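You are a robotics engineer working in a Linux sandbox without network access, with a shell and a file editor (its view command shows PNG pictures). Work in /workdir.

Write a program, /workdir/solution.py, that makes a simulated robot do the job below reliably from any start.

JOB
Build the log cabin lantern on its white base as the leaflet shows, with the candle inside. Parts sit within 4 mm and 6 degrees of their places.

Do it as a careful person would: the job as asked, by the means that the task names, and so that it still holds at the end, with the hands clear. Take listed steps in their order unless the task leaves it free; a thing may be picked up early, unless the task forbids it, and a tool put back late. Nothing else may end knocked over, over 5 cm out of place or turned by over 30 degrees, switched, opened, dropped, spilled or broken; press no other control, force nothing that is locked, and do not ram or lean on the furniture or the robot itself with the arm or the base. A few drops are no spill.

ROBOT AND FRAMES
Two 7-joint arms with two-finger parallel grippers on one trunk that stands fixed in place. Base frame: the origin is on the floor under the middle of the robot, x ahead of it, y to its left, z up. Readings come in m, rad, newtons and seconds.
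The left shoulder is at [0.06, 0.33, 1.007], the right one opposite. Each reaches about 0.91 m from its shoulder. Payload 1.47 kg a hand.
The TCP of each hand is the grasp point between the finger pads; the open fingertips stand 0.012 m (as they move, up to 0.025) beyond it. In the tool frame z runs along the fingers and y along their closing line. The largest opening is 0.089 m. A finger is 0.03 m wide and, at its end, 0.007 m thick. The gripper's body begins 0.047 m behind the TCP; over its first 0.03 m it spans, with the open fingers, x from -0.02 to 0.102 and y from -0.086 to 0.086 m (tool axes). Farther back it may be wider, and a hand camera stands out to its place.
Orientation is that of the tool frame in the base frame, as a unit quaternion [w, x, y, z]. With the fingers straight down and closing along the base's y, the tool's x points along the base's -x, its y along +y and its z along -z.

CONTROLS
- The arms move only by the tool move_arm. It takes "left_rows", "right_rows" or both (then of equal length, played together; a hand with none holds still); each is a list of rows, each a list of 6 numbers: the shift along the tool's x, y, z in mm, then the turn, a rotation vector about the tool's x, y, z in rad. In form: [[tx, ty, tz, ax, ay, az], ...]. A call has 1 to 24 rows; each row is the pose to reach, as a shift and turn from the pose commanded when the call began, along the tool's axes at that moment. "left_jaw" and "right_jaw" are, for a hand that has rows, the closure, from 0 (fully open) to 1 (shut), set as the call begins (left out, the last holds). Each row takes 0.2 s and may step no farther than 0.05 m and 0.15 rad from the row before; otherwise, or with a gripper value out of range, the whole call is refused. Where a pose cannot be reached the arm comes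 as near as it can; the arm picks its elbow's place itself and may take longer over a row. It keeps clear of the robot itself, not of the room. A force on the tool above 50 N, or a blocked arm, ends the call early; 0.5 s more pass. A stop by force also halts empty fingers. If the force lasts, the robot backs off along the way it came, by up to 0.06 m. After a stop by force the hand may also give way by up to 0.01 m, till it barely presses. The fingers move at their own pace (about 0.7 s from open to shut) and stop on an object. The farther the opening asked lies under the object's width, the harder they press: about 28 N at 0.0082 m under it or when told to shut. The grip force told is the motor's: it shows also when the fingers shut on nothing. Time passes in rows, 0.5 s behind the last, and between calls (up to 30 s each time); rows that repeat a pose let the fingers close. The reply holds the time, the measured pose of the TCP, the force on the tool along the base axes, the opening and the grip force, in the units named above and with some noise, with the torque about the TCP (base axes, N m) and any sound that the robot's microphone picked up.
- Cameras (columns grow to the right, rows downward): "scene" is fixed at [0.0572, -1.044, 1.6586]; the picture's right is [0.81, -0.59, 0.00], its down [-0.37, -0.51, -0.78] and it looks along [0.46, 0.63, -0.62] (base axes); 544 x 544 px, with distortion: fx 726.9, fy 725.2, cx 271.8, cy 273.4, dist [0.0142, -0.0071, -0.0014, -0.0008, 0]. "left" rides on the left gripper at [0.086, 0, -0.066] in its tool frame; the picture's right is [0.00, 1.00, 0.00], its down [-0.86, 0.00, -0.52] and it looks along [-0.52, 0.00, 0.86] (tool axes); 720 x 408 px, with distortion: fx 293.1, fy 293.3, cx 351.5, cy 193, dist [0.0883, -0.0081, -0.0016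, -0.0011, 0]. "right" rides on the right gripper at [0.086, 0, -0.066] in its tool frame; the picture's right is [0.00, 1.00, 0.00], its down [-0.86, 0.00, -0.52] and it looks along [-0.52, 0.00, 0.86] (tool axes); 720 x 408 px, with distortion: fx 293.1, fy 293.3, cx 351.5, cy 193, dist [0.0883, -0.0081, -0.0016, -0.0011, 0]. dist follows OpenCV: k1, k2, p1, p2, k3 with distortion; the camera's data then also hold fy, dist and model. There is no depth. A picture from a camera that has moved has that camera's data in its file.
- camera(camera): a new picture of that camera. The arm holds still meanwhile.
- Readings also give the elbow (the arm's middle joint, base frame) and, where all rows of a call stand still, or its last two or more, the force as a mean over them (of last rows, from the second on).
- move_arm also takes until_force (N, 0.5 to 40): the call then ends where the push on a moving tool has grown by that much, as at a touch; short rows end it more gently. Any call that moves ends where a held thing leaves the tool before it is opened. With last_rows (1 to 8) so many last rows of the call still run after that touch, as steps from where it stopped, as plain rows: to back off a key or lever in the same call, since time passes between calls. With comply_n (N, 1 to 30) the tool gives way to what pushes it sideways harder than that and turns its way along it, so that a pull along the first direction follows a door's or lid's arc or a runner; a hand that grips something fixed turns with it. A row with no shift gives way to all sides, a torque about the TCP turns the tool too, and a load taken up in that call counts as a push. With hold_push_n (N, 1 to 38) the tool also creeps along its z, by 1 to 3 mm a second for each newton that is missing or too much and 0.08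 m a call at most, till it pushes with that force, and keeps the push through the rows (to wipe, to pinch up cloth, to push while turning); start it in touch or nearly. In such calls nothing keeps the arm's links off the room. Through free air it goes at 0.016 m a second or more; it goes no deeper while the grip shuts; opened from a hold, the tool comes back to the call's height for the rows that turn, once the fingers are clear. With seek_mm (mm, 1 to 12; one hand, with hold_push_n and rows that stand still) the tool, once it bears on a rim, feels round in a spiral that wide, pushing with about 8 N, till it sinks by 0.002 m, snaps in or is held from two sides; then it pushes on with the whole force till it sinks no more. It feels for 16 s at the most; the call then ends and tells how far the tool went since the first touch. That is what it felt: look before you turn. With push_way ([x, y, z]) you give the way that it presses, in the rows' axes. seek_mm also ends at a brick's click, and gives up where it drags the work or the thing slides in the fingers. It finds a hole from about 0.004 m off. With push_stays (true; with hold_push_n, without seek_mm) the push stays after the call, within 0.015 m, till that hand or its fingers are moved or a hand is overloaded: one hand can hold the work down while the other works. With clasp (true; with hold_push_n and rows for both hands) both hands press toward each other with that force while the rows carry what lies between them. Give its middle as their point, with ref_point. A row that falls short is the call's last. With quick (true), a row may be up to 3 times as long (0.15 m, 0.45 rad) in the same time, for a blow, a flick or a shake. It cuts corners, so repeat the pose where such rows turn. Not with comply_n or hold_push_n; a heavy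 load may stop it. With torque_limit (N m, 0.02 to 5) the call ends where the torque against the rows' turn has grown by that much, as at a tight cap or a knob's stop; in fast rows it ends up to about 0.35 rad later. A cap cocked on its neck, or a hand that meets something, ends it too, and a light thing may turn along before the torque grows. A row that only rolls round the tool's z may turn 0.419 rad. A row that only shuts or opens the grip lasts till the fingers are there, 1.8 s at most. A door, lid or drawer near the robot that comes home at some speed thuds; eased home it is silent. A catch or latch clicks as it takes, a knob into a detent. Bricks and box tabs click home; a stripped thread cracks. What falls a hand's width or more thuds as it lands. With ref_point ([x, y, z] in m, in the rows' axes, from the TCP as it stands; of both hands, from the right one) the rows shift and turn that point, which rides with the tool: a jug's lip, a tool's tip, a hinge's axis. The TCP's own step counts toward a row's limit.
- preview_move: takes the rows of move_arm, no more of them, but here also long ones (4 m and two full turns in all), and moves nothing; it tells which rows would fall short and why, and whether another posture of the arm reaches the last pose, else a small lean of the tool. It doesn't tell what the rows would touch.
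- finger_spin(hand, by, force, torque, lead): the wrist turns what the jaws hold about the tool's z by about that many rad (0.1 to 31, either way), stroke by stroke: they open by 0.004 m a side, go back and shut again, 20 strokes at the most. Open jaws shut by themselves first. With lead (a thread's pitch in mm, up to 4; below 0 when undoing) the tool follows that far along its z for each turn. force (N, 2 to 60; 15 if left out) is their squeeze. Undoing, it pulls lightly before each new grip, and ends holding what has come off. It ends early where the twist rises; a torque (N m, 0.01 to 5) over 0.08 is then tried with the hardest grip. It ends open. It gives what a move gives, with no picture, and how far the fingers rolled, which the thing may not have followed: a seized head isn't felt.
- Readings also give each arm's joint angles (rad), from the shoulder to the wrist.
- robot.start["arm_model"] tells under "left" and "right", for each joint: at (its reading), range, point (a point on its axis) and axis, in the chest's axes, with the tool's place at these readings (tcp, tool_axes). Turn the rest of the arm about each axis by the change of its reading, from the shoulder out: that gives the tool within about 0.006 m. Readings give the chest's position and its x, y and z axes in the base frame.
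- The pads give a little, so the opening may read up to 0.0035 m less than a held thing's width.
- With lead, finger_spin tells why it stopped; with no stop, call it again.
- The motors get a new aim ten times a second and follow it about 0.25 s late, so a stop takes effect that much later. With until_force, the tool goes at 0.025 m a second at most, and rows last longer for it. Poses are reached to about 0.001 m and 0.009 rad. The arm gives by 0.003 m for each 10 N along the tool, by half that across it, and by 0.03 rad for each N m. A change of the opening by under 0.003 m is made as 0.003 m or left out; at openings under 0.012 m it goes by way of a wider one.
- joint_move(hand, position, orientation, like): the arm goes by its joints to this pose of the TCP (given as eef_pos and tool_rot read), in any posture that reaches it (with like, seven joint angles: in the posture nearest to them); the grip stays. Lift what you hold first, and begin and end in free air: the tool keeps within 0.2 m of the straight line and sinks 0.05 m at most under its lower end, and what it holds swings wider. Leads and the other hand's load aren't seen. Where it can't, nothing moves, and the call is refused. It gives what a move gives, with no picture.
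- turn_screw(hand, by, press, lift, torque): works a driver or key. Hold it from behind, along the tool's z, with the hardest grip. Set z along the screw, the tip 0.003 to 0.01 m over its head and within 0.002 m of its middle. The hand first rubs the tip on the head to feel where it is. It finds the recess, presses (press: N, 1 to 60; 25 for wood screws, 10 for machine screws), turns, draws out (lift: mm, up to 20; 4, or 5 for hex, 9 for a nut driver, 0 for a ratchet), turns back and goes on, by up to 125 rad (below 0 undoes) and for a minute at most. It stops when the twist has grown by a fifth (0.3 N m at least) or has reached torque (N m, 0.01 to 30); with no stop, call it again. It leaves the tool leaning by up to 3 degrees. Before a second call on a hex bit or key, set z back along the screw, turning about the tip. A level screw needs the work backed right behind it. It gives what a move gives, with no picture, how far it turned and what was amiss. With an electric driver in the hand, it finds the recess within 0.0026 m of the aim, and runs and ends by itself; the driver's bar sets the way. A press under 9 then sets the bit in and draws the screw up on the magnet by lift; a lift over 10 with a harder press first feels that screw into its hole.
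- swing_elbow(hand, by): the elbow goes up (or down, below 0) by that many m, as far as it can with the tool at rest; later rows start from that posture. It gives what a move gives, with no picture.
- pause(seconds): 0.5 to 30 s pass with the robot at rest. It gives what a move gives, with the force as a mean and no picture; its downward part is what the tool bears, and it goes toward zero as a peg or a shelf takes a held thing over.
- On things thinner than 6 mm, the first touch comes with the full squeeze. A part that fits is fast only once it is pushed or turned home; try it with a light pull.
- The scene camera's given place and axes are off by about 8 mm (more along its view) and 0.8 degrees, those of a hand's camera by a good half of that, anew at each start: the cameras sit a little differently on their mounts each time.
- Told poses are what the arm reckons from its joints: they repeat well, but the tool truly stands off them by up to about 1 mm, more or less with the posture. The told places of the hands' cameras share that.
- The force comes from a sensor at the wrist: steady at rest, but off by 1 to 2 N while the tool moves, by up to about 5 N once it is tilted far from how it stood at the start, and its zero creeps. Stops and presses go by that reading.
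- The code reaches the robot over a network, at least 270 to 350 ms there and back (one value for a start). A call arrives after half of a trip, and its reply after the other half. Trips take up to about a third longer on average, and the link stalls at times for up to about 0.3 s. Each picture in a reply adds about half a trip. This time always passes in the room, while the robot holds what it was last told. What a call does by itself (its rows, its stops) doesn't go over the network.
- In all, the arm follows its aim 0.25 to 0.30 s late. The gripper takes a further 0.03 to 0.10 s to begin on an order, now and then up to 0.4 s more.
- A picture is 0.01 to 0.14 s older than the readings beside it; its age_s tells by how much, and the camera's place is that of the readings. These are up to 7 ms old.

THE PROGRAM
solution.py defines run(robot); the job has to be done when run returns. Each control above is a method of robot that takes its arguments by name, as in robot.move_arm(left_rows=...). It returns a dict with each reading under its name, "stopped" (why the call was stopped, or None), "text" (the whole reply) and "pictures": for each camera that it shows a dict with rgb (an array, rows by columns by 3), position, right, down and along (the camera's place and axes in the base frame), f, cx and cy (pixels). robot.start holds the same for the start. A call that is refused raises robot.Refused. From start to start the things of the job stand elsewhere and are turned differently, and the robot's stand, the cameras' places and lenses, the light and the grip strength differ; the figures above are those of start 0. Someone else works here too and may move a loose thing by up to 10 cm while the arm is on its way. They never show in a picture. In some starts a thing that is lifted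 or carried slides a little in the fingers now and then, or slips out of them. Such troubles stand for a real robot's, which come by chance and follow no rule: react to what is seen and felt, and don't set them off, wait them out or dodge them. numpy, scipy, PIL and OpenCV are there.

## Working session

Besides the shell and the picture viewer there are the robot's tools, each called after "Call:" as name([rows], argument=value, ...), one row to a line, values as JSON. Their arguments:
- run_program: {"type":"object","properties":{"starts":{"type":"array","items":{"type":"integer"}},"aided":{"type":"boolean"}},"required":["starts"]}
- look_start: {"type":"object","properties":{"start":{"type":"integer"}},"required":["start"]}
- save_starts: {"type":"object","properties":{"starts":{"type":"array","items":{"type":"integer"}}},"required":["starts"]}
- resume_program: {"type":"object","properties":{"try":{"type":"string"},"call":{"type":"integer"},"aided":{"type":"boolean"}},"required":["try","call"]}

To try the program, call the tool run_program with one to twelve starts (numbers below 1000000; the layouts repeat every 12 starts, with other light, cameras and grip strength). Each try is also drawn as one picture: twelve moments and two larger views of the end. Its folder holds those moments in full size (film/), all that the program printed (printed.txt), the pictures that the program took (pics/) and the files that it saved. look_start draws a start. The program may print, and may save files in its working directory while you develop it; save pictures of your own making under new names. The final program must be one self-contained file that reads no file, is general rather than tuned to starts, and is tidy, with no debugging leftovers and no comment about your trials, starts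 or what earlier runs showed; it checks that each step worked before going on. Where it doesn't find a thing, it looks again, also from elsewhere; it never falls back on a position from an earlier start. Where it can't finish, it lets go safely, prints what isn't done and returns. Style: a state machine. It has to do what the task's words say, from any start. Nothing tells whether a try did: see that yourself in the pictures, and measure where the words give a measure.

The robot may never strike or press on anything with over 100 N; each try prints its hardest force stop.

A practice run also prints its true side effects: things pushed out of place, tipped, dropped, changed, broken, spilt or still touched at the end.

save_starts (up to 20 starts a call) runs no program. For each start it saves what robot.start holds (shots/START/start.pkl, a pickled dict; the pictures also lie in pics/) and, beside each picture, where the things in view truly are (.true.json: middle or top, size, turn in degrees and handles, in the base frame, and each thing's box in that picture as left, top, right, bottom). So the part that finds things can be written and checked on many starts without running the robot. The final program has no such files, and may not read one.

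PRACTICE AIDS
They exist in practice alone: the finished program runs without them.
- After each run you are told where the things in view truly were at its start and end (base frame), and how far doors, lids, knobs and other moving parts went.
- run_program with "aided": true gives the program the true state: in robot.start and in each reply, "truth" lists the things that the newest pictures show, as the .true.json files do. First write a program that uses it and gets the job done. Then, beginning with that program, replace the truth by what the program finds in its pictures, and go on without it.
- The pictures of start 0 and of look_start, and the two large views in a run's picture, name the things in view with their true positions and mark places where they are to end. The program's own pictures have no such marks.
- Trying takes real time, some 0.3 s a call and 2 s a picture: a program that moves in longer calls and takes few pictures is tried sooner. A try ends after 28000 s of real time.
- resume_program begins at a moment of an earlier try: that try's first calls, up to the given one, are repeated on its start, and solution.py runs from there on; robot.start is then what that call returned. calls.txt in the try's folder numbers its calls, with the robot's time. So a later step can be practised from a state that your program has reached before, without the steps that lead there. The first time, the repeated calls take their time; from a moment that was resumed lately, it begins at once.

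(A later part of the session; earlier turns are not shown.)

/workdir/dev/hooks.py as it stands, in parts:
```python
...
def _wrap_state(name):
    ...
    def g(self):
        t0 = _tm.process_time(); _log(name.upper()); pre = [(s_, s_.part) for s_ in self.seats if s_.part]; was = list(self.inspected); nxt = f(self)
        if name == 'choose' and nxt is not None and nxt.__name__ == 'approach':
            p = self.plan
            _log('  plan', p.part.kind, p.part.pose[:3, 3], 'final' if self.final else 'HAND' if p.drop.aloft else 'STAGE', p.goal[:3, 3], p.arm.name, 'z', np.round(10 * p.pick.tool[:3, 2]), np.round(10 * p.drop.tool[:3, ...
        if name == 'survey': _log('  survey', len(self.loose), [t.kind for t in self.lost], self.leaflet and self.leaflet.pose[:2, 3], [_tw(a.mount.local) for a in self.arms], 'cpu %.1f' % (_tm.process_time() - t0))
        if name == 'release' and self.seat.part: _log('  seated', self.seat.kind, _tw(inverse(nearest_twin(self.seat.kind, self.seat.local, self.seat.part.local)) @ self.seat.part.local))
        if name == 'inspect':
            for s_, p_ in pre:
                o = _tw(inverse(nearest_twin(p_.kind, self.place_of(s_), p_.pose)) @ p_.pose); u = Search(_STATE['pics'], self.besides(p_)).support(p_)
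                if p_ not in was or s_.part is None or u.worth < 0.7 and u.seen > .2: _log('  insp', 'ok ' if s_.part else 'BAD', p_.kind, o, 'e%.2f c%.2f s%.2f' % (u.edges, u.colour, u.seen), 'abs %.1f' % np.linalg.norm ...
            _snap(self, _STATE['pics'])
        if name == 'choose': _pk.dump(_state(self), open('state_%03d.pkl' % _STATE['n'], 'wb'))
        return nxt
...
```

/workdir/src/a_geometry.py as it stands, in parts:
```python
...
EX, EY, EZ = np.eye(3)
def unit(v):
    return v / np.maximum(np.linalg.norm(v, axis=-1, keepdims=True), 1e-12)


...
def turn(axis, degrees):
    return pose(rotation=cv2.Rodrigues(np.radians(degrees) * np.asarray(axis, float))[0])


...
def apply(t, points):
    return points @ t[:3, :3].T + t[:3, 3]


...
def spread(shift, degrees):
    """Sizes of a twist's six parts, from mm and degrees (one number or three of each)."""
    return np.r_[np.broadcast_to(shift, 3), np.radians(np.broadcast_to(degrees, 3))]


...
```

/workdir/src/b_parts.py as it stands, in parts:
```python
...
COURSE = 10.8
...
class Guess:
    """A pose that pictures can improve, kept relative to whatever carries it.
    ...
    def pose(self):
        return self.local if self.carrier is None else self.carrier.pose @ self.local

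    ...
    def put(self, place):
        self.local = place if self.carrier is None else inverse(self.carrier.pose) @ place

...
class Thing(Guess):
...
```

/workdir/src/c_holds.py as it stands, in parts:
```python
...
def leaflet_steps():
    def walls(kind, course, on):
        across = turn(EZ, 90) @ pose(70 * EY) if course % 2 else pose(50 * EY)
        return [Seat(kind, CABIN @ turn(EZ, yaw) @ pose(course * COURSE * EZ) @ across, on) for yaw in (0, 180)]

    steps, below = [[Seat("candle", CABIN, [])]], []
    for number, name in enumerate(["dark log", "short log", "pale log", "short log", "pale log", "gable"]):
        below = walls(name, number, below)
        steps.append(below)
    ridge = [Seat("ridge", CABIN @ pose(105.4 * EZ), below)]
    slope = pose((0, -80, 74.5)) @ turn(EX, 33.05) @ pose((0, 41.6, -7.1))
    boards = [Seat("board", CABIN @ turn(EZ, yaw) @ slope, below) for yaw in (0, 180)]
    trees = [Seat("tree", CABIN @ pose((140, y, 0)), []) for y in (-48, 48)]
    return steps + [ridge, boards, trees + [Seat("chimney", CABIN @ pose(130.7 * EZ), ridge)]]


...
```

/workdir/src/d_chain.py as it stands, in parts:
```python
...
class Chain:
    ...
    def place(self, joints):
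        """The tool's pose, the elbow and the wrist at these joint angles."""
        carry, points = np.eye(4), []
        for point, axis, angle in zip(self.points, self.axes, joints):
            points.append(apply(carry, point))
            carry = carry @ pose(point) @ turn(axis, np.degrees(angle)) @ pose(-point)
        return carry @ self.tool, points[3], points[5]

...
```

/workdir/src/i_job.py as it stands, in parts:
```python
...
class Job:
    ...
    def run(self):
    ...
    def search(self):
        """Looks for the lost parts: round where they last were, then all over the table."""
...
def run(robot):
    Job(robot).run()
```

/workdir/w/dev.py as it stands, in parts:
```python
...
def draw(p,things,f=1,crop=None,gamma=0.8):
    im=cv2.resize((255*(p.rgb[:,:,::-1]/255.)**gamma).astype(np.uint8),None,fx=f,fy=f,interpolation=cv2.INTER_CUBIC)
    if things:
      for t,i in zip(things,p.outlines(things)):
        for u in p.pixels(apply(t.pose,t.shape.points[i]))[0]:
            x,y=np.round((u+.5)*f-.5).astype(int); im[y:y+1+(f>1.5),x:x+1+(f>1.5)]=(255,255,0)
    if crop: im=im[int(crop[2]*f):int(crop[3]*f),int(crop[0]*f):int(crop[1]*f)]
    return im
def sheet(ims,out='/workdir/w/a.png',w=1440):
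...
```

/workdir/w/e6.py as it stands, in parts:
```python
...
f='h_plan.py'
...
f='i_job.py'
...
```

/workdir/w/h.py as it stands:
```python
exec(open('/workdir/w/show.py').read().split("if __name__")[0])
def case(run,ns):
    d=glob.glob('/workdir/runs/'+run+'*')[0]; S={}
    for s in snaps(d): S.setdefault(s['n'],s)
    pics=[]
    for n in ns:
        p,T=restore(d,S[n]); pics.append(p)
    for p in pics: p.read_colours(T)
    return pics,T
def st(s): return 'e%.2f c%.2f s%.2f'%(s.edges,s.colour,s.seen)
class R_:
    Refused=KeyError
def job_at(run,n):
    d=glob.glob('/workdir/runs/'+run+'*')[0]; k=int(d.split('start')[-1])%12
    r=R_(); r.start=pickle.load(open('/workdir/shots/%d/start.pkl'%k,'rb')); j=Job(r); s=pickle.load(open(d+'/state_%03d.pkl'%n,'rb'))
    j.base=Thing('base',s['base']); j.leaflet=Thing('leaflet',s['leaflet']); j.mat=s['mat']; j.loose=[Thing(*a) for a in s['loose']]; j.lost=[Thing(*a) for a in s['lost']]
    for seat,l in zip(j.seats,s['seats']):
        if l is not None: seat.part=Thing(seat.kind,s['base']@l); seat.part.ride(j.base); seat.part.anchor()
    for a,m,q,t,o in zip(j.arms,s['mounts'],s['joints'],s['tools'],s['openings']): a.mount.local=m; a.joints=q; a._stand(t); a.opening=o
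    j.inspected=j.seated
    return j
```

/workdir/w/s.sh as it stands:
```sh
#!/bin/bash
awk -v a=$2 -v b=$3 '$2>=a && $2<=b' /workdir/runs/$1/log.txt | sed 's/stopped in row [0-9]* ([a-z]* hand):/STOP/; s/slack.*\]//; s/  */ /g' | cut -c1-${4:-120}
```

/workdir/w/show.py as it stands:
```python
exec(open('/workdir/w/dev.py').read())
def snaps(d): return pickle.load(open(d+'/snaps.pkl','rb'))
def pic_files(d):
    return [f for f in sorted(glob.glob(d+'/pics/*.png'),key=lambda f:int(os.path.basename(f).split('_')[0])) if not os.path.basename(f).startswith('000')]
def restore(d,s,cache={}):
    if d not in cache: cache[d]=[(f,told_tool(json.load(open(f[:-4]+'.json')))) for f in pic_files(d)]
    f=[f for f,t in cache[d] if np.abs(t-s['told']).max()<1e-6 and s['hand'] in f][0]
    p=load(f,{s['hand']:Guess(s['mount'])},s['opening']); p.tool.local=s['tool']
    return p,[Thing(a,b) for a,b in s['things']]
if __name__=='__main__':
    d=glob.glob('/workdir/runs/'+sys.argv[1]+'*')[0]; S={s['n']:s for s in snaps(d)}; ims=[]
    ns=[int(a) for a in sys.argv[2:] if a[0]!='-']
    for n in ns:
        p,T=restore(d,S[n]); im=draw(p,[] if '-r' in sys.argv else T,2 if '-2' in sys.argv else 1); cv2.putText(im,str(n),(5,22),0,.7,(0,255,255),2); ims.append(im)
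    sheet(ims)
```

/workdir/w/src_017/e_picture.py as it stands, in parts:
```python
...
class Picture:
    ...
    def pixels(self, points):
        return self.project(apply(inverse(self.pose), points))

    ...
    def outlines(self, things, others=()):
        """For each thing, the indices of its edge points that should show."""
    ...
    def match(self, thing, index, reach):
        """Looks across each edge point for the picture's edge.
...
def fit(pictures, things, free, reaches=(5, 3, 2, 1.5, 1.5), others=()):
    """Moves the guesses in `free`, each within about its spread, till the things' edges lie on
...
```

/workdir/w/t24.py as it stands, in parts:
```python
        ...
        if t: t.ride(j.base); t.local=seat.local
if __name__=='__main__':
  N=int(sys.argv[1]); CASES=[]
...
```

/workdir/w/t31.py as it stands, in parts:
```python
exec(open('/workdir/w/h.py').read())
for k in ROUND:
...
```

```bash
cd /workdir; w/s.sh 020_start30 138 172 150 | grep -v -E "join|gather [a-z]* \[\]" | head -50; python3 w/show.py 020_start30 143 154 159 161
```

```text
 311 138 move l 1 [782.7 27. 809.8] F [0.1 0.3 1.2] w31.5 
 313 139 move l 4 [776.4 26.8 839.3] F [0.2 0.2 0.9] w31.5 
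 313 140 see pale log e0.93 c0.72 s0.81 moved [-0.3 -0.8 -0. -0.1 -0. 0.1] 
 313 140 seated pale log [-1.1 -0.6 -0. -0.1 -0. 0.2]
 313 140 CHOOSE
 313 140 plan pale log [708. 240.7 739.2] final [688. -2.4 777.2] left z [ 0. -2. -10.] [ 0. -2. -10.] w 22.8 at [-3.1 -0. 28.5] cost 0.1 cpu 0.1
 313 140 APPROACH
 317 143 see pale log e0.12 c0.71 s0.66 moved [-17.5 -53. -0. 0. 0.1 -4.7] 
 317 143 lose pale log [654.1 255.4 739.1]
 317 143 CHOOSE
 317 143 SEARCH
 323 145 move l 1 [566.5 282. 964. ] F [-0.3 0.5 0.9] w88.9 
 332 150 gather piled [('pale log', array([651. , 257.2, 751.2]), array([ 0. , -0.1, 1. ]), 'e0.71 c0.85')]
 332 150 CHOOSE
 332 150 plan pale log [650.4 257.1 740.4] final [688.5 -3.3 777.2] left z [ 0. -2. -10.] [ 1. -2. -10.] w 22.8 at [-3.1 -1.5 28.4] cost 0.1 cpu 0.1
 332 150 APPROACH
 335 151 move l 1 [487.1 328.4 897.9] F [-0.3 0.5 1.3] w31.8 
 340 153 see pale log e0.75 c0.85 s1.00 moved [-0.3 -0.5 -0.6 -2.9 0.6 -0.1] 
 340 153 GRASP
 344 154 move l 13 [650.4 260. 767.2] F [0. 0.5 1. ] w31.8 
 345 155 move l 1 [650.6 260. 767.5] F [0.8 0.4 1.5] w22.7 
 345 155 CARRY
 347 156 move l 6 [650.1 260. 807.2] F [0.1 0.5 0.5] w22.7 
 351 158 LINE_UP
 351 159 see pale log e0.59 c0.70 s0.76 moved [-0. 0.1 -0.5 0.1 0.3 -0.1] 
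 354 160 move l 8 [685.5 0.8 820.4] F [0.4 0.5 0.3] w22.7 
 354 161 see pale log e0.63 c0.68 s0.76 moved [ 0.1 0.2 -0.7 0. 0.1 -0.1] 
 354 161 LOWER
 359 162 move l 15 [686.5 0.7 809.6] F [0.2 0.3 1.1] w22.7 STOP the force on the tool changed by as much as was asked; the 
 359 162 height 4.6
 362 163 move l 13 [684.6 0.6 809.4] F [-0.4 0.8 3.9] w22.7 
 364 164 move l 7 [686.4 0.7 809.4] F [-0.1 -0.3 2.1] w22.7 STOP the force on the tool changed by as much as was asked; the c
 364 164 height 4.4
 367 165 move l 13 [686.9 2.6 809.4] F [-0.2 0.8 3.4] w22.7 
 369 166 move l 7 [686.7 -0.1 809.3] F [-0.1 0.8 2.1] w22.7 STOP the force on the tool changed by as much as was asked; the c
 369 166 height 4.3
 373 167 move l 13 [685. 0.2 809.4] F [-0.8 0.6 4.1] w22.7 
 375 168 move l 7 [686.1 0.1 809.4] F [0.3 0.5 1.9] w22.7 STOP the force on the tool changed by as much as was asked; the c
 375 168 height 4.4
 379 169 move l 13 [686.4 3. 809.3] F [0.3 1.2 3.6] w22.7 
 381 170 move l 7 [686.9 -0. 809.2] F [1.1 1.3 1.6] w22.7 STOP the force on the tool changed by as much as was asked; the c
 381 170 height 4.2
 383 171 move l 6 [685.4 -1.2 845.1] F [0.5 0.3 0. ] w22.7 
 383 171 LINE_UP
 383 172 see pale log e0.67 c0.69 s0.76 moved [-0. 0.1 -0.5 -0. 0.3 -0.1] Traceback (most recent call last):
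  File "/workdir/w/show.py", line 14, in <module>
    p,T=restore(d,S[n]); im=draw(p,[] if '-r' in sys.argv else T,2 if '-2' in sys.argv else 1); cv2.putText(im,str(n),(5,22),0,.7,(0,255,255),2); ims.append(im)
                  ~^^^
KeyError: 154
```

View /workdir/w/a.png

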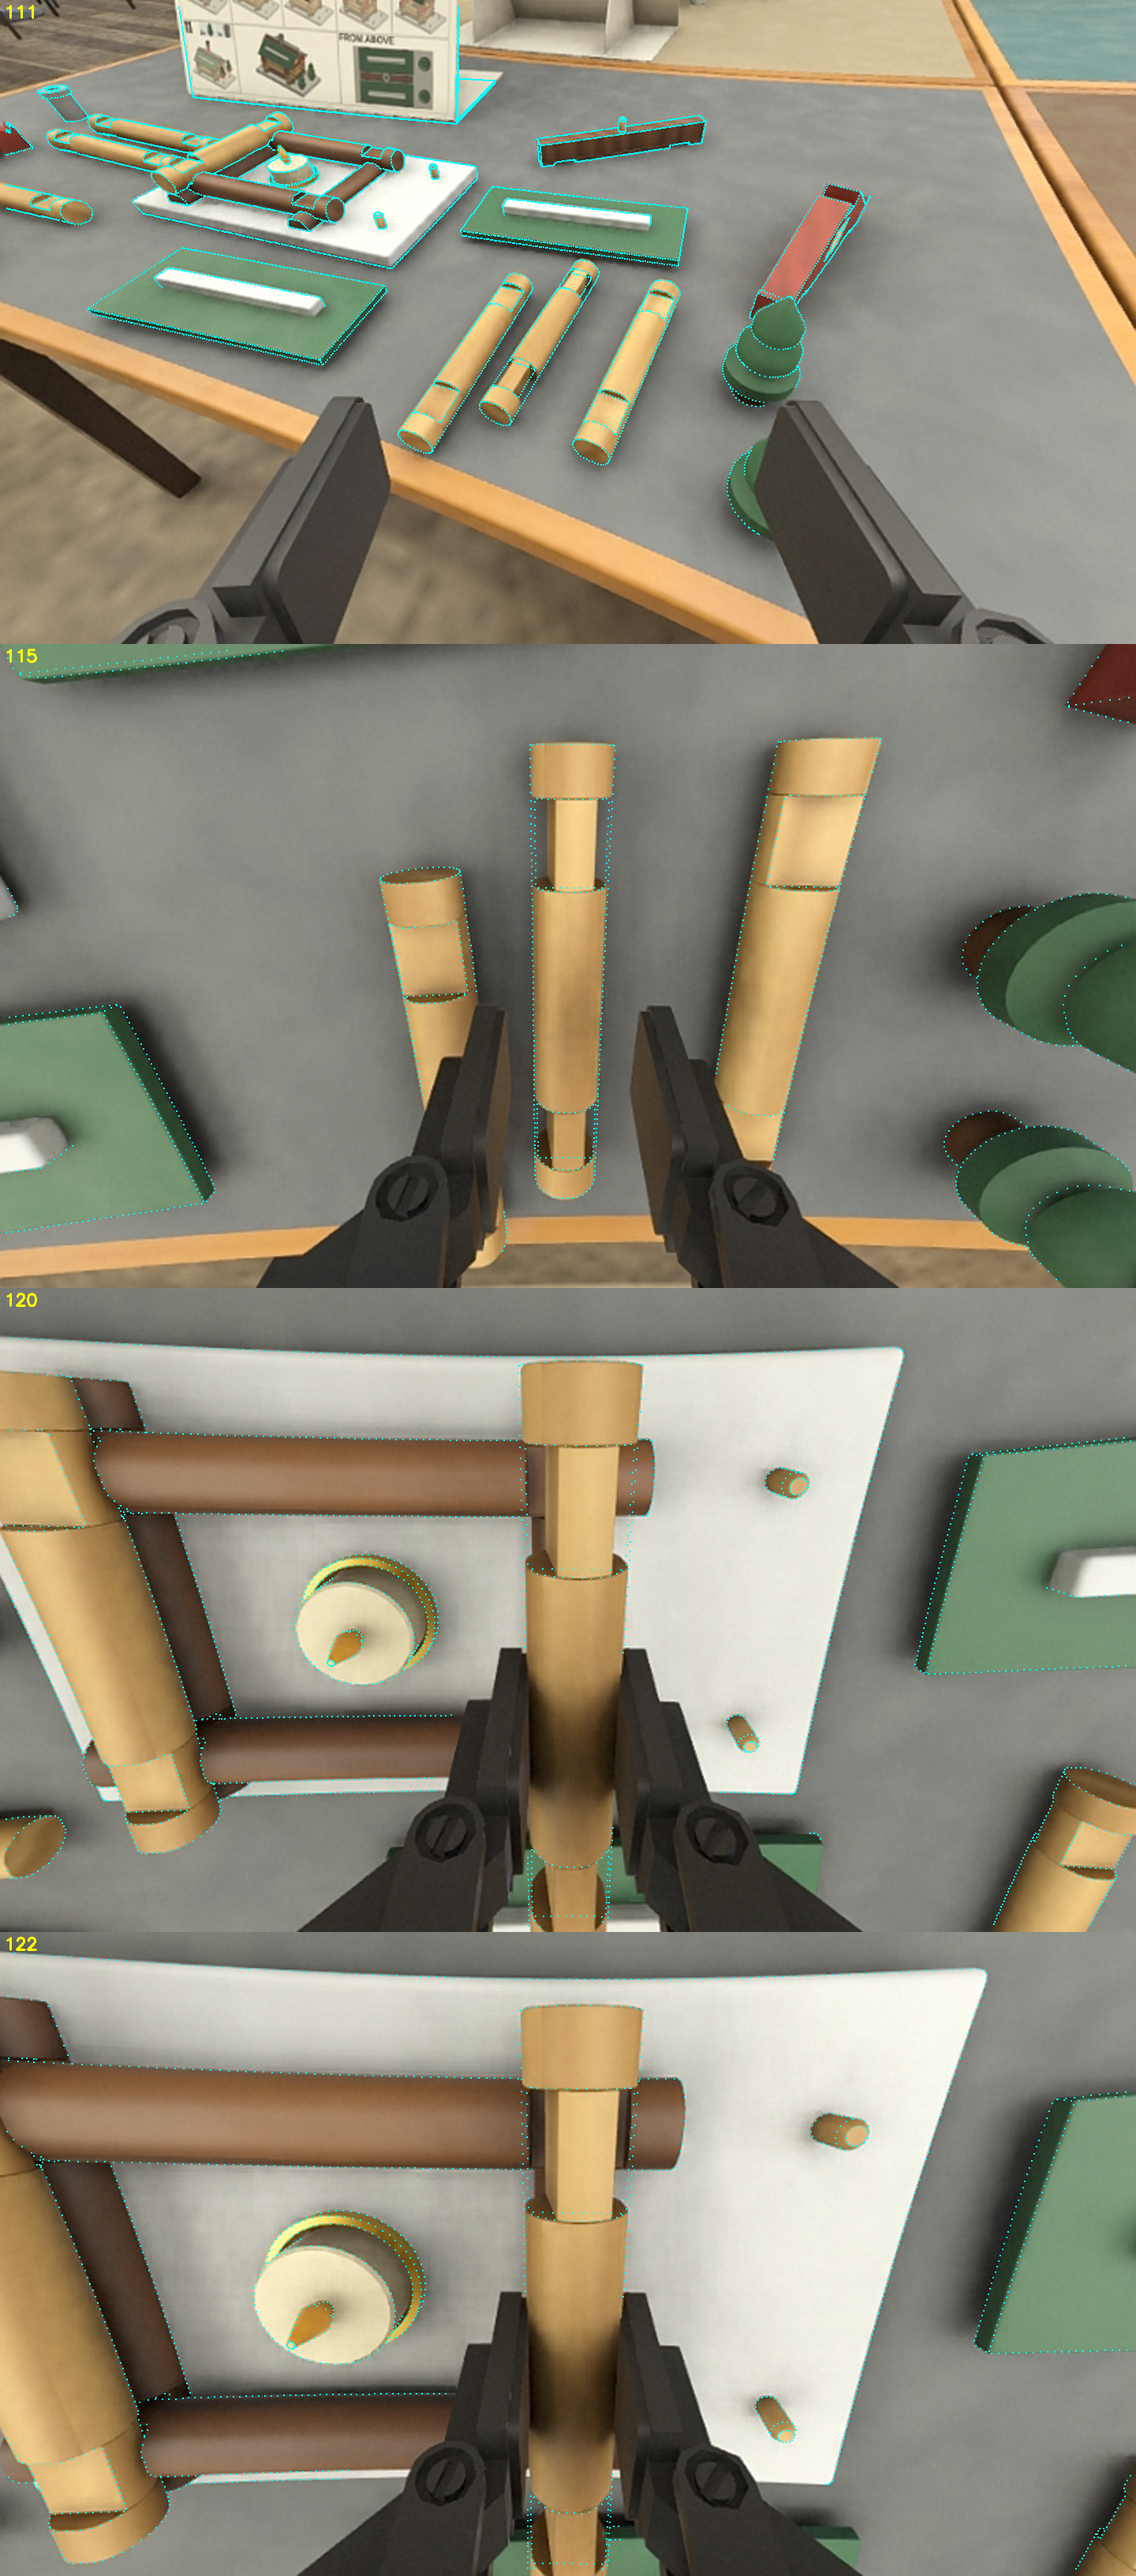

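```bash
cd /workdir; sed -i 's/p,T=restore(d,S\[n\]); im=/n=min(S,key=lambda k:abs(k-n)); p,T=restore(d,S[n]); im=/' w/show.py; python3 w/show.py 020_start30 143 153 159 161
```

```text
(no output)
```

View /workdir/w/a.png

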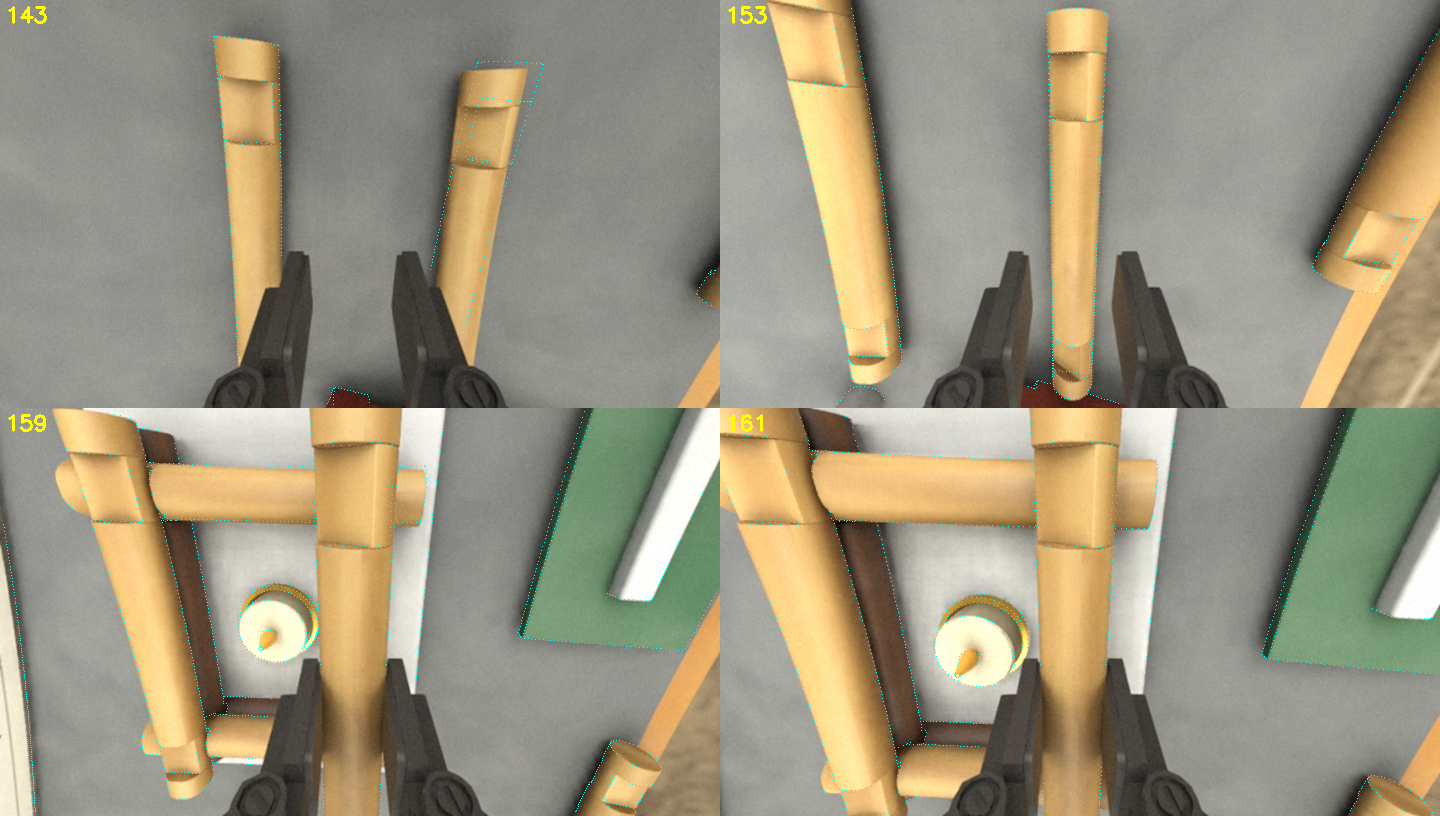

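```bash
cd /workdir; cat > w/t32.py <<'E'
exec(open('/workdir/w/h.py').read())
def rolled(place,a): return place@pose(COURSE*EZ)@turn(EX,a)@pose(-COURSE*EZ)
def score(pics,t,known,mode):
    tot=0
    notch=50 if t.kind=='short log' else 70
    for p in pics:
        i=p.outlines([t],known)[0]
        i=i[np.abs(np.abs(t.shape.points[i,0])-notch)<13]
        if len(i)<3: continue
        _,_,o,w=p.match(t,i,2)
        ends=apply(t.pose,t.shape.points[i]+np.array([[[0]],[[1]]])*t.shape.tangents[i])
        L=np.minimum(np.linalg.norm(np.diff(p.pixels(ends)[0],axis=0)[0],axis=1)/0.75,1)
        if mode==0: tot+=np.sum(w*np.exp(-(o/0.9)**2)-0.3*L)
        else:
            px=p.pixels(ends)[0]; x,y=unit(px[1]-px[0]).T
            g=cv2.remap(p.grain,px[:1].astype(np.float32),None,cv2.INTER_LINEAR)[0]
            tot+=np.sum(L*(np.sum(g*np.c_[y*y-x*x,-2*x*y],1)-0.3))
    return tot
def scan(run,ns,kind,near):
    d=glob.glob('/workdir/runs/'+run)[0]; S={s['n']:s for s in snaps(d)}
    ns=[n for n in ns if n in S]; pics=[]
    for n in ns:
        p,T=restore(d,S[n]); pics.append(p)
    t=min([t for t in T if t.kind==kind],key=lambda t:np.linalg.norm(t.middle-near)); known=[o for o in T if o is not t]; was=t.pose
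    A=np.arange(-90,90,6); t0=time.process_time()
    for mode in (0,1):
        sc=[]
        for a in A: t.put(rolled(was,a)); sc.append(score(pics,t,known,mode))
        sc=np.array(sc); b=A[sc.argmax()]; far=np.abs((A-b+90)%180-90)>13
        print(run,ns,'mode',mode,'roll0 %.0f'%np.degrees(np.arctan2(was[2,1],was[2,2])),'best',b,'%.0f'%sc.max(),'at0 %.0f'%sc[15],'rival',A[far][sc[far].argmax()],'%.0f'%sc[far].max(),'cpu %.1f'%(time.process_time()-t0))
if __name__=='__main__':
  scan('020_start29',range(105,112),'short log',(608,-341,750))
  scan('020_start29',[115],'short log',(608,-341,750))
  scan('020_start29',[120],'short log',(712,-74,830))
  scan('020_start29',[101],'short log',(605,-359,750))
  scan('020_start30',range(144,151),'pale log',(651,257,750))
  scan('020_start30',[153],'pale log',(651,257,750))
  scan('020_start30',[159],'pale log',(686,0,830))
  scan('020_start30',[161],'pale log',(686,0,810))
  scan('020_start25',range(66,73),'dark log',(812,252,750))
  scan('020_start25',range(1,19),'dark log',(637,249,750))
  scan('020_start25',range(1,19),'short log',(592,-239,750))
E
OMP_NUM_THREADS=1 python3 w/t32.py
```

```text
020_start29 [107, 109, 111] mode 0 roll0 -0 best -84 53 at0 -22 rival -24 6 cpu 0.2
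020_start29 [107, 109, 111] mode 1 roll0 -0 best -84 119 at0 -23 rival 54 50 cpu 0.5
020_start29 [115] mode 0 roll0 -0 best -84 60 at0 1 rival 72 7 cpu 0.1
020_start29 [115] mode 1 roll0 -0 best -84 66 at0 4 rival -30 24 cpu 0.2
020_start29 [120] mode 0 roll0 -0 best -84 28 at0 5 rival -24 14 cpu 0.1
020_start29 [120] mode 1 roll0 -0 best -84 64 at0 -2 rival 66 18 cpu 0.2
020_start29 [101] mode 0 roll0 0 best 0 85 at0 85 rival -18 54 cpu 0.1
020_start29 [101] mode 1 roll0 0 best 0 91 at0 91 rival -18 65 cpu 0.2
020_start30 [146, 148, 150] mode 0 roll0 -3 best -36 42 at0 12 rival 0 12 cpu 0.2
020_start30 [146, 148, 150] mode 1 roll0 -3 best -6 120 at0 114 rival -24 105 cpu 0.6
020_start30 [153] mode 0 roll0 -6 best 0 53 at0 53 rival -36 51 cpu 0.1
020_start30 [153] mode 1 roll0 -6 best 0 76 at0 76 rival -24 61 cpu 0.2
020_start30 [159] mode 0 roll0 -0 best -36 25 at0 16 rival 0 16 cpu 0.1
020_start30 [159] mode 1 roll0 -0 best 6 31 at0 29 rival -36 24 cpu 0.2
020_start30 [161] mode 0 roll0 0 best -36 25 at0 17 rival 0 17 cpu 0.1
020_start30 [161] mode 1 roll0 0 best 0 33 at0 33 rival -36 25 cpu 0.2
020_start25 [68, 70, 72] mode 0 roll0 0 best 0 64 at0 64 rival 30 28 cpu 0.3
020_start25 [68, 70, 72] mode 1 roll0 0 best 0 110 at0 110 rival 18 82 cpu 0.6
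020_start25 [3, 5, 7, 9, 12, 15, 17] mode 0 roll0 0 best 0 137 at0 137 rival -18 62 cpu 0.4
020_start25 [3, 5, 7, 9, 12, 15, 17] mode 1 roll0 0 best 0 187 at0 187 rival -18 134 cpu 1.0
020_start25 [3, 5, 7, 9, 12, 15, 17] mode 0 roll0 0 best 0 92 at0 92 rival 42 52 cpu 0.4
020_start25 [3, 5, 7, 9, 12, 15, 17] mode 1 roll0 0 best 6 172 at0 164 rival 24 135 cpu 0.9
```

```bash
cd /workdir; cat > w/t33.py <<'E'
exec(open('/workdir/w/t32.py').read().split('def scan')[0])
def scan(run,ns,kind,near,show=0):
    d=glob.glob('/workdir/runs/'+run)[0]; S={s['n']:s for s in snaps(d)}
    ns=[n for n in ns if n in S]; pics=[]
    for n in ns:
        p,T=restore(d,S[n]); pics.append(p)
    t=min([t for t in T if t.kind==kind],key=lambda t:np.linalg.norm(t.middle-near)); known=[o for o in T if o is not t]; was=t.pose
    A=np.arange(-90,90,10); t0=time.process_time(); R=[]
    for a in A:
        ax=Guess(rolled(was,a)@pose(COURSE*EZ)); u=Thing(kind,pose(-COURSE*EZ)); u.carrier=ax
        fit(pics,[u],{ax:spread(1,(4,.5,.5))},(3,2,1.5),known)
        R.append((score(pics,u,known,0),score(pics,u,known,1),np.degrees(np.arctan2(u.pose[2,1],u.pose[2,2])),u.pose))
    for m in (0,1):
        sc=np.array([r[m] for r in R]); B=np.array([r[2] for r in R]); b=B[sc.argmax()]; far=np.abs((B-b+90)%180-90)>13
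        print(run[4:],ns,'mode',m,'best %.0f: %.0f'%(b,sc.max()),'rival %.0f: %.0f'%(B[far][sc[far].argmax()],sc[far].max()),'cpu %.1f'%(time.process_time()-t0))
    if show:
        R.sort(key=lambda r:-r[0]); u=Thing(kind,R[0][3]); sheet([draw(pics[-1],[u],3,(280,440,0,200)),draw(pics[-1],[t],3,(280,440,0,200)),draw(pics[-1],[],3,(280,440,0,200))])
if __name__=='__main__':
  scan('020_start29',range(105,112),'short log',(608,-341,750))
  scan('020_start29',[115],'short log',(608,-341,750))
  scan('020_start29',[120],'short log',(712,-74,830))
  scan('020_start29',[101],'short log',(605,-359,750))
  scan('020_start30',range(144,151),'pale log',(651,257,750))
  scan('020_start30',[153],'pale log',(651,257,750))
  scan('020_start30',[159],'pale log',(686,0,830),1)
  scan('020_start30',[161],'pale log',(686,0,810))
  scan('020_start25',range(66,73),'dark log',(812,252,750))
E
OMP_NUM_THREADS=1 python3 w/t33.py
```

```text
start29 [107, 109, 111] mode 0 best -81: 68 rival -25: 8 cpu 0.6
start29 [107, 109, 111] mode 1 best 97: 117 rival 47: 44 cpu 0.6
start29 [115] mode 0 best -83: 74 rival 39: 17 cpu 0.2
start29 [115] mode 1 best -83: 66 rival 82: 24 cpu 0.2
start29 [120] mode 0 best -82: 67 rival -25: 17 cpu 0.2
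start29 [120] mode 1 best -82: 68 rival 68: 16 cpu 0.2
start29 [101] mode 0 best 1: 85 rival -18: 55 cpu 0.2
start29 [101] mode 1 best 1: 91 rival -18: 64 cpu 0.2
start30 [146, 148, 150] mode 0 best -39: 46 rival 19: 13 cpu 0.6
start30 [146, 148, 150] mode 1 best -10: 119 rival -26: 105 cpu 0.6
start30 [153] mode 0 best -41: 65 rival -7: 51 cpu 0.2
start30 [153] mode 1 best -7: 76 rival -41: 63 cpu 0.2
start30 [159] mode 0 best -31: 31 rival 0: 17 cpu 0.2
start30 [159] mode 1 best 0: 29 rival -31: 23 cpu 0.2
start30 [161] mode 0 best -31: 28 rival 1: 18 cpu 0.2
start30 [161] mode 1 best 1: 33 rival -31: 26 cpu 0.2
start25 [68, 70, 72] mode 0 best 1: 65 rival 30: 29 cpu 0.6
start25 [68, 70, 72] mode 1 best 1: 111 rival 20: 76 cpu 0.6
```

View /workdir/w/a.png

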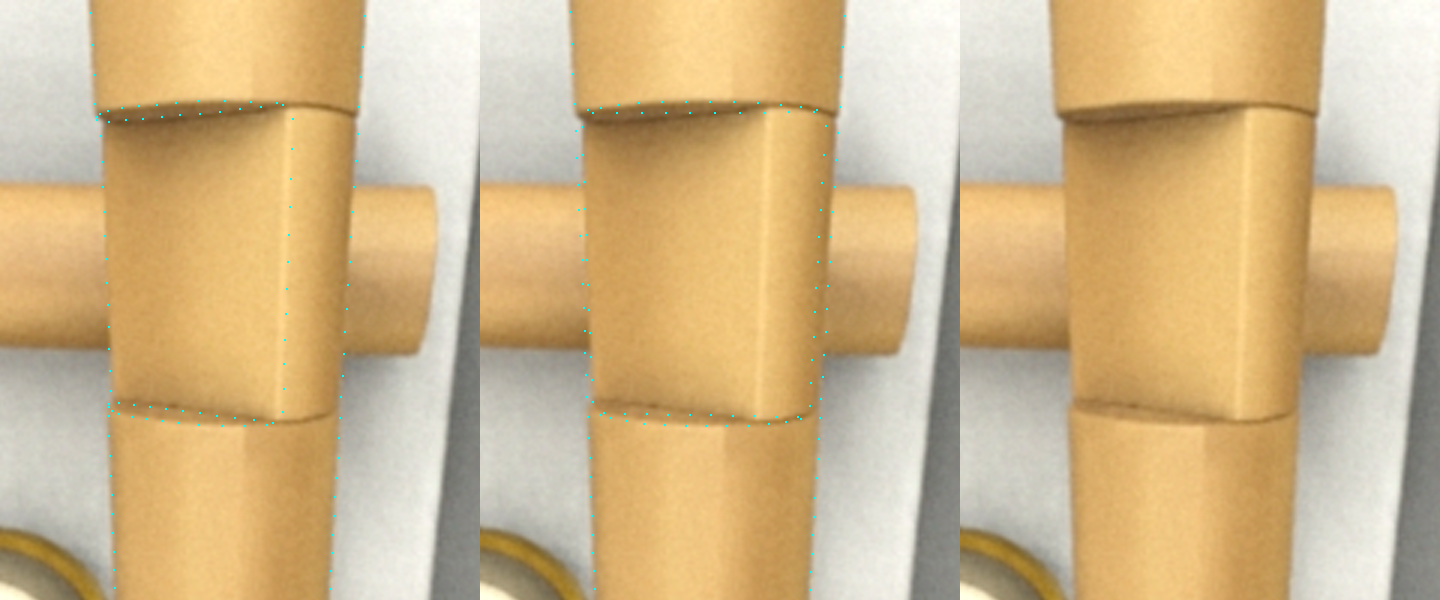

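```bash
cd /workdir; cat > w/t34.py <<'E'
exec(open('/workdir/w/h.py').read())
def notch_score(pics,log,known):
    shape,total=log.shape,0
    for p in pics:
        i=p.outlines([log],known)[0]
        i=i[np.abs(shape.points[i,0])>shape.radius-40]
        if len(i)>3:
            _,_,o,w=p.match(log,i,2)
            total+=np.sum(w*np.exp(-(o/0.9)**2)-0.25)
    return total
def rolls(pics,t,known):
    R=[]
    for a in range(0,180,10):
        ax=Guess(t.pose@pose(COURSE*EZ)@turn(EX,a)); u=Thing(t.kind,pose(-COURSE*EZ)); u.carrier=ax
        fit(pics,[u],{ax:spread(1,(4,.5,.5))},(3,2,1.5),known)
        R.append((notch_score(pics,u,known),(np.degrees(np.arctan2(u.pose[2,1],u.pose[2,2]))+90)%180-90))
    return np.array(R)
out=[]
for run in sys.argv[1:]:
  for d in sorted(glob.glob('/workdir/runs/'+run+'*')):
    S={s['n']:s for s in snaps(d)}; st_=''; plan=None; k=0
    for l in open(d+'/log.txt'):
        b=l[8:].strip()
        if b.isupper() and ' ' not in b: st_=b
        if b.startswith('plan'): plan=np.array(re.search(r'\[(.*?)\]',b)[1].split(),float)
        if b.startswith('see') and ' log' in b[:16] and st_ in('APPROACH','LINE_UP'):
            n=int(l[4:8]); kind=b[4:].split(' e')[0]; k+=1
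            if k>32 or n not in S: continue
            p,T=restore(d,S[n]); t=T[S[n]['held']] if S[n]['held'] else min([t for t in T if t.kind==kind],key=lambda t:np.linalg.norm(t.middle-plan))
            R=rolls([p],t,[o for o in T if o is not t]); near=np.abs(R[:,1])<9
            a=R[near,0].max(initial=-99); f=R[~near]; f=f[f[:,0].argmax()]
            out.append((kind,st_,a,f[0]))
            if f[0]>a-8: print(d[-11:],n,st_,kind,'near %.0f far %.0f at %.0f'%(a,*f))
for key in sorted({o[:2] for o in out}):
    v=np.array([o[2:] for o in out if o[:2]==key]); print(key,len(v),'near',np.percentile(v[:,0],[5,50]).round(),'margin',np.percentile(v[:,0]-v[:,1],[5,25,50]).round())
E
(OMP_NUM_THREADS=1 python3 w/t34.py 020_start2 > w/o1.txt &  OMP_NUM_THREADS=1 python3 w/t34.py 020_start3 > w/o2.txt; wait); cat w/o1.txt w/o2.txt
```

```text
020_start25 82 LINE_UP dark log near 43 far 39 at -11
020_start25 84 LINE_UP dark log near 46 far 41 at -11
020_start27 113 LINE_UP short log near 68 far 62 at -11
020_start29 115 APPROACH short log near 36 far 116 at -83
020_start29 120 LINE_UP short log near 27 far 95 at -82
020_start29 122 LINE_UP short log near 25 far 95 at -82
020_start29 133 LINE_UP short log near 26 far 95 at -83
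020_start29 135 LINE_UP short log near 33 far 96 at -83
020_start29 154 APPROACH short log near 45 far 118 at -82
020_start29 159 LINE_UP short log near 33 far 90 at -80
020_start29 161 LINE_UP short log near 31 far 92 at -80
020_start29 172 LINE_UP short log near 34 far 94 at -80
020_start29 174 LINE_UP short log near 31 far 92 at -81
020_start29 185 LINE_UP short log near 37 far 93 at -81
020_start29 187 LINE_UP short log near 31 far 92 at -81
('dark log', 'APPROACH') 9 near [58. 86.] margin [22. 23. 25.]
('dark log', 'LINE_UP') 17 near [46. 61.] margin [ 5. 16. 19.]
('pale log', 'APPROACH') 14 near [73. 94.] margin [23. 27. 31.]
('pale log', 'LINE_UP') 31 near [48. 69.] margin [12. 16. 20.]
('short log', 'APPROACH') 18 near [ 44. 118.] margin [-73.  21.  29.]
('short log', 'LINE_UP') 38 near [27. 77.] margin [-69. -41.  14.]
020_start30 153 APPROACH pale log near 94 far 109 at -41
020_start30 159 LINE_UP pale log near 28 far 41 at -31
020_start30 161 LINE_UP pale log near 29 far 38 at -31
020_start30 172 LINE_UP pale log near 29 far 42 at -31
020_start30 174 LINE_UP pale log near 31 far 41 at -31
020_start30 223 LINE_UP short log near 77 far 70 at -11
020_start30 225 LINE_UP short log near 72 far 66 at -12
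020_start30 232 APPROACH short log near 58 far 69 at 19
020_start30 240 LINE_UP short log near 54 far 49 at 19
020_start33 110 LINE_UP short log near 66 far 60 at 16
020_start35 66 LINE_UP dark log near 54 far 52 at 18
020_start35 68 LINE_UP dark log near 52 far 50 at -11
('dark log', 'APPROACH') 8 near [71. 89.] margin [16. 27. 30.]
('dark log', 'LINE_UP') 19 near [47. 55.] margin [ 2. 13. 15.]
('pale log', 'APPROACH') 18 near [72. 87.] margin [12. 24. 27.]
('pale log', 'LINE_UP') 33 near [29. 59.] margin [-11.  11.  17.]
('short log', 'APPROACH') 16 near [ 79. 113.] margin [ 6. 16. 22.]
('short log', 'LINE_UP') 32 near [61. 83.] margin [ 6. 11. 14.]
```

```bash
cd /workdir; w/s.sh 020_start34 305 368 130 | grep -v -E "join|gather [a-z]* \[\]|^ *[0-9]+ [0-9]+ [A-Z_]+$" | head -60; python3 w/show.py 020_start34 314 325 365 368 >/dev/null
```

```text
 657 305 move r 1 [ 539.8 -344.7 823.5] F [-0.9 0.5 0.1] w26.9 
 657 306 see ridge e0.62 c0.82 s0.78 moved [ 0.2 -0.2 -0. -0. 0. -0.1] 
 662 307 move r 16 [ 539.7 -345. 773.2] F [-0.9 0.4 0.3] w26.9 
 663 308 move r 1 [ 539.7 -345. 773.3] F [-0.9 0.4 0.5] w17.9 
 665 309 move r 7 [ 539.8 -345.2 823.4] F [-0.7 0.6 -0.3] w17.9 
 669 312 see ridge e0.61 c0.76 s0.64 moved [ 1.5 0.5 -0.7 0.1 -1.2 -0.1] 
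 673 313 move r 10 [707.7 -12.5 912.4] F [-0.6 0.5 -0.3] w17.9 
 673 314 see ridge e0.64 c0.74 s0.62 moved [ 3.5 0.6 0.3 0.4 -4.6 0.1] 
 676 315 move r 2 [706.7 -11.5 911.6] F [-0.5 0.5 -0.6] w17.9 
 676 316 see ridge e0.63 c0.73 s0.61 moved [-1.3 -0.2 -2.8 -0.2 2.1 -0.1] 
 678 317 move r 2 [706.8 -11.6 915.1] F [-0.6 0.6 -0.4] w17.9 
 678 318 see ridge e0.57 c0.71 s0.63 moved [-0.1 -0. -1.4 -0.1 1. 0. ] 
 683 319 move r 15 [707.4 -11.1 897.6] F [-1.4 0.7 4.2] w17.9 
 683 319 height 0.2
 686 320 move r 13 [707.4 -10.6 897.3] F [-1.3 1. 6. ] w17.9 
 688 321 move r 4 [707.2 -11.6 897.3] F [-0.5 1.1 9.2] w17.9 
 688 321 height -0.1
 689 322 move r 2 [707.3 -10.6 897.3] F [-2.3 -0.2 9.4] w17.9 
 691 323 move r 1 [707.3 -10.7 897.3] F [-0.8 0.8 -0.1] w27.3 
 693 324 move r 7 [706.9 -10.7 939.3] F [-0.9 0.5 -0.1] w27.3 
 693 325 see ridge e0.72 c0.78 s0.76 moved [-2.4 0.6 0. 0.6 3.4 -0.1] 
 693 325 lose ridge [708.1 -3.7 861.7]
 700 327 move r 1 [624.6 -28.9 963.5] F [-0.4 1.8 -0.8] w88.9 
 706 330 route None gaps 40.0 40.0 cpu 3.0 [-0.9 0.9 1.2 1.9 0.8 0.5 -1.7] [ 1.4 1. -1. 2.5 0.1 -1.3 0.8]
 706 330 route None gaps 40.0 40.0 cpu 3.4 [-0.9 0.9 1.2 1.9 0.8 0.5 -1.7] [ 1.4 1. -1. 2.5 0.1 -1.3 0.8]
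 706 330 VIEWS 2 of 3
 720 333 move l 1 [624.5 19.2 963.2] F [-0.3 0.1 -0.6] w88.9 
 732 338 gather piled [('ridge', array([707.3, -4.3, 885.3]), array([-0., -0., 1.]), 'e0.80 c0.76')]
 732 338 plan ridge [707.4 -4.3 865.6] final [706.9 -6.8 861.7] left z [ 0. -5. -9.] [-0. -5. -9.] w 18 at [ 5.3 0. 34.1] cost 0.2
 738 339 move l 1 [551. 63.5 903.1] F [-0.2 0. -0.6] w26.9 
 746 342 see ridge e0.68 c0.70 s0.81 moved [-0.1 0.2 -0.6 -0. 0. 0. ] 
 750 343 move l 16 [707.2 2.6 898.3] F [-0.2 0. -0.6] w26.9 
 752 344 move l 2 [707.3 0.9 900. ] F [ 0.2 -0.2 -0.4] w26.9 
 753 345 move l 1 [707.2 0.7 900.2] F [-0.2 -0.3 0.1] w17.9 
 755 346 move l 7 [707.2 0. 950.1] F [-0.2 0.1 -1.1] w17.9 
 757 348 see ridge e0.64 c0.71 s0.64 moved [ 1.3 -0. -0.9 0.1 -1. 0.1] 
 760 349 move l 10 [706.6 -1. 911.7] F [ 0.2 0.1 -0.9] w17.9 
 760 350 see ridge e0.56 c0.71 s0.64 moved [ 1.4 -0. -0.5 0.1 -1.2 0.1] 
 765 351 move l 15 [707.5 -0.7 899.2] F [ 0. -0.6 -0.2] w17.9 STOP the force on the tool changed by as much as was asked; the 
 765 351 height 2.3
 768 352 move l 13 [707.4 -1.1 899.2] F [ 0.9 -1. 1.8] w17.9 
 770 353 move l 5 [707.6 -2. 897.9] F [-1.1 0.1 6.7] w17.9 
 770 353 height 1.0
 774 354 move l 13 [707.8 -2.1 897.8] F [-1.1 0. 8.4] w17.9 
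 776 355 move l 4 [707.6 -1.5 897.9] F [ 0.6 -0.1 0.9] w17.9 STOP the force on the tool changed by as much as was asked; the c
 776 355 height 1.0
 777 356 move l 2 [707.5 0. 898.3] F [-0.3 -2.2 1.8] w17.9 
 778 357 move l 1 [707.6 1.2 897.1] F [ 0.3 -0.4 -0.4] w26.9 
 780 358 move l 7 [706.8 0.6 947.1] F [ 0.1 -0.2 -0.5] w26.9 
 780 359 see ridge e0.65 c0.71 s0.82 moved [-0.6 -0.5 -0. 0.2 -0. 0. ] 
 780 359 seated ridge [-0.1 0.2 -0. 0.2 -0. -0.1]
 793 363 move l 1 [559.2 -2.3 870.5] F [-0.2 0. -0.5] w88.9 
 804 368 insp ok short log [-0.6 -0.5 0.4 0.9 -0.1 -0.1] e0.50 c0.18 s0.27 abs 1.5
 804 368 insp BAD ridge [ 1.1 -0.6 2.5 -0.6 -1.7 0. ] e0.72 c0.77 s1.86 abs 2.5
 804 368 plan ridge [708.8 -5.5 864.1] final [708.3 -6.6 861.7] left z [ 0. -5. -9.] [ 0. -5. -9.] w 18 at [ 5.3 0. 34.1] cost 0.3
```

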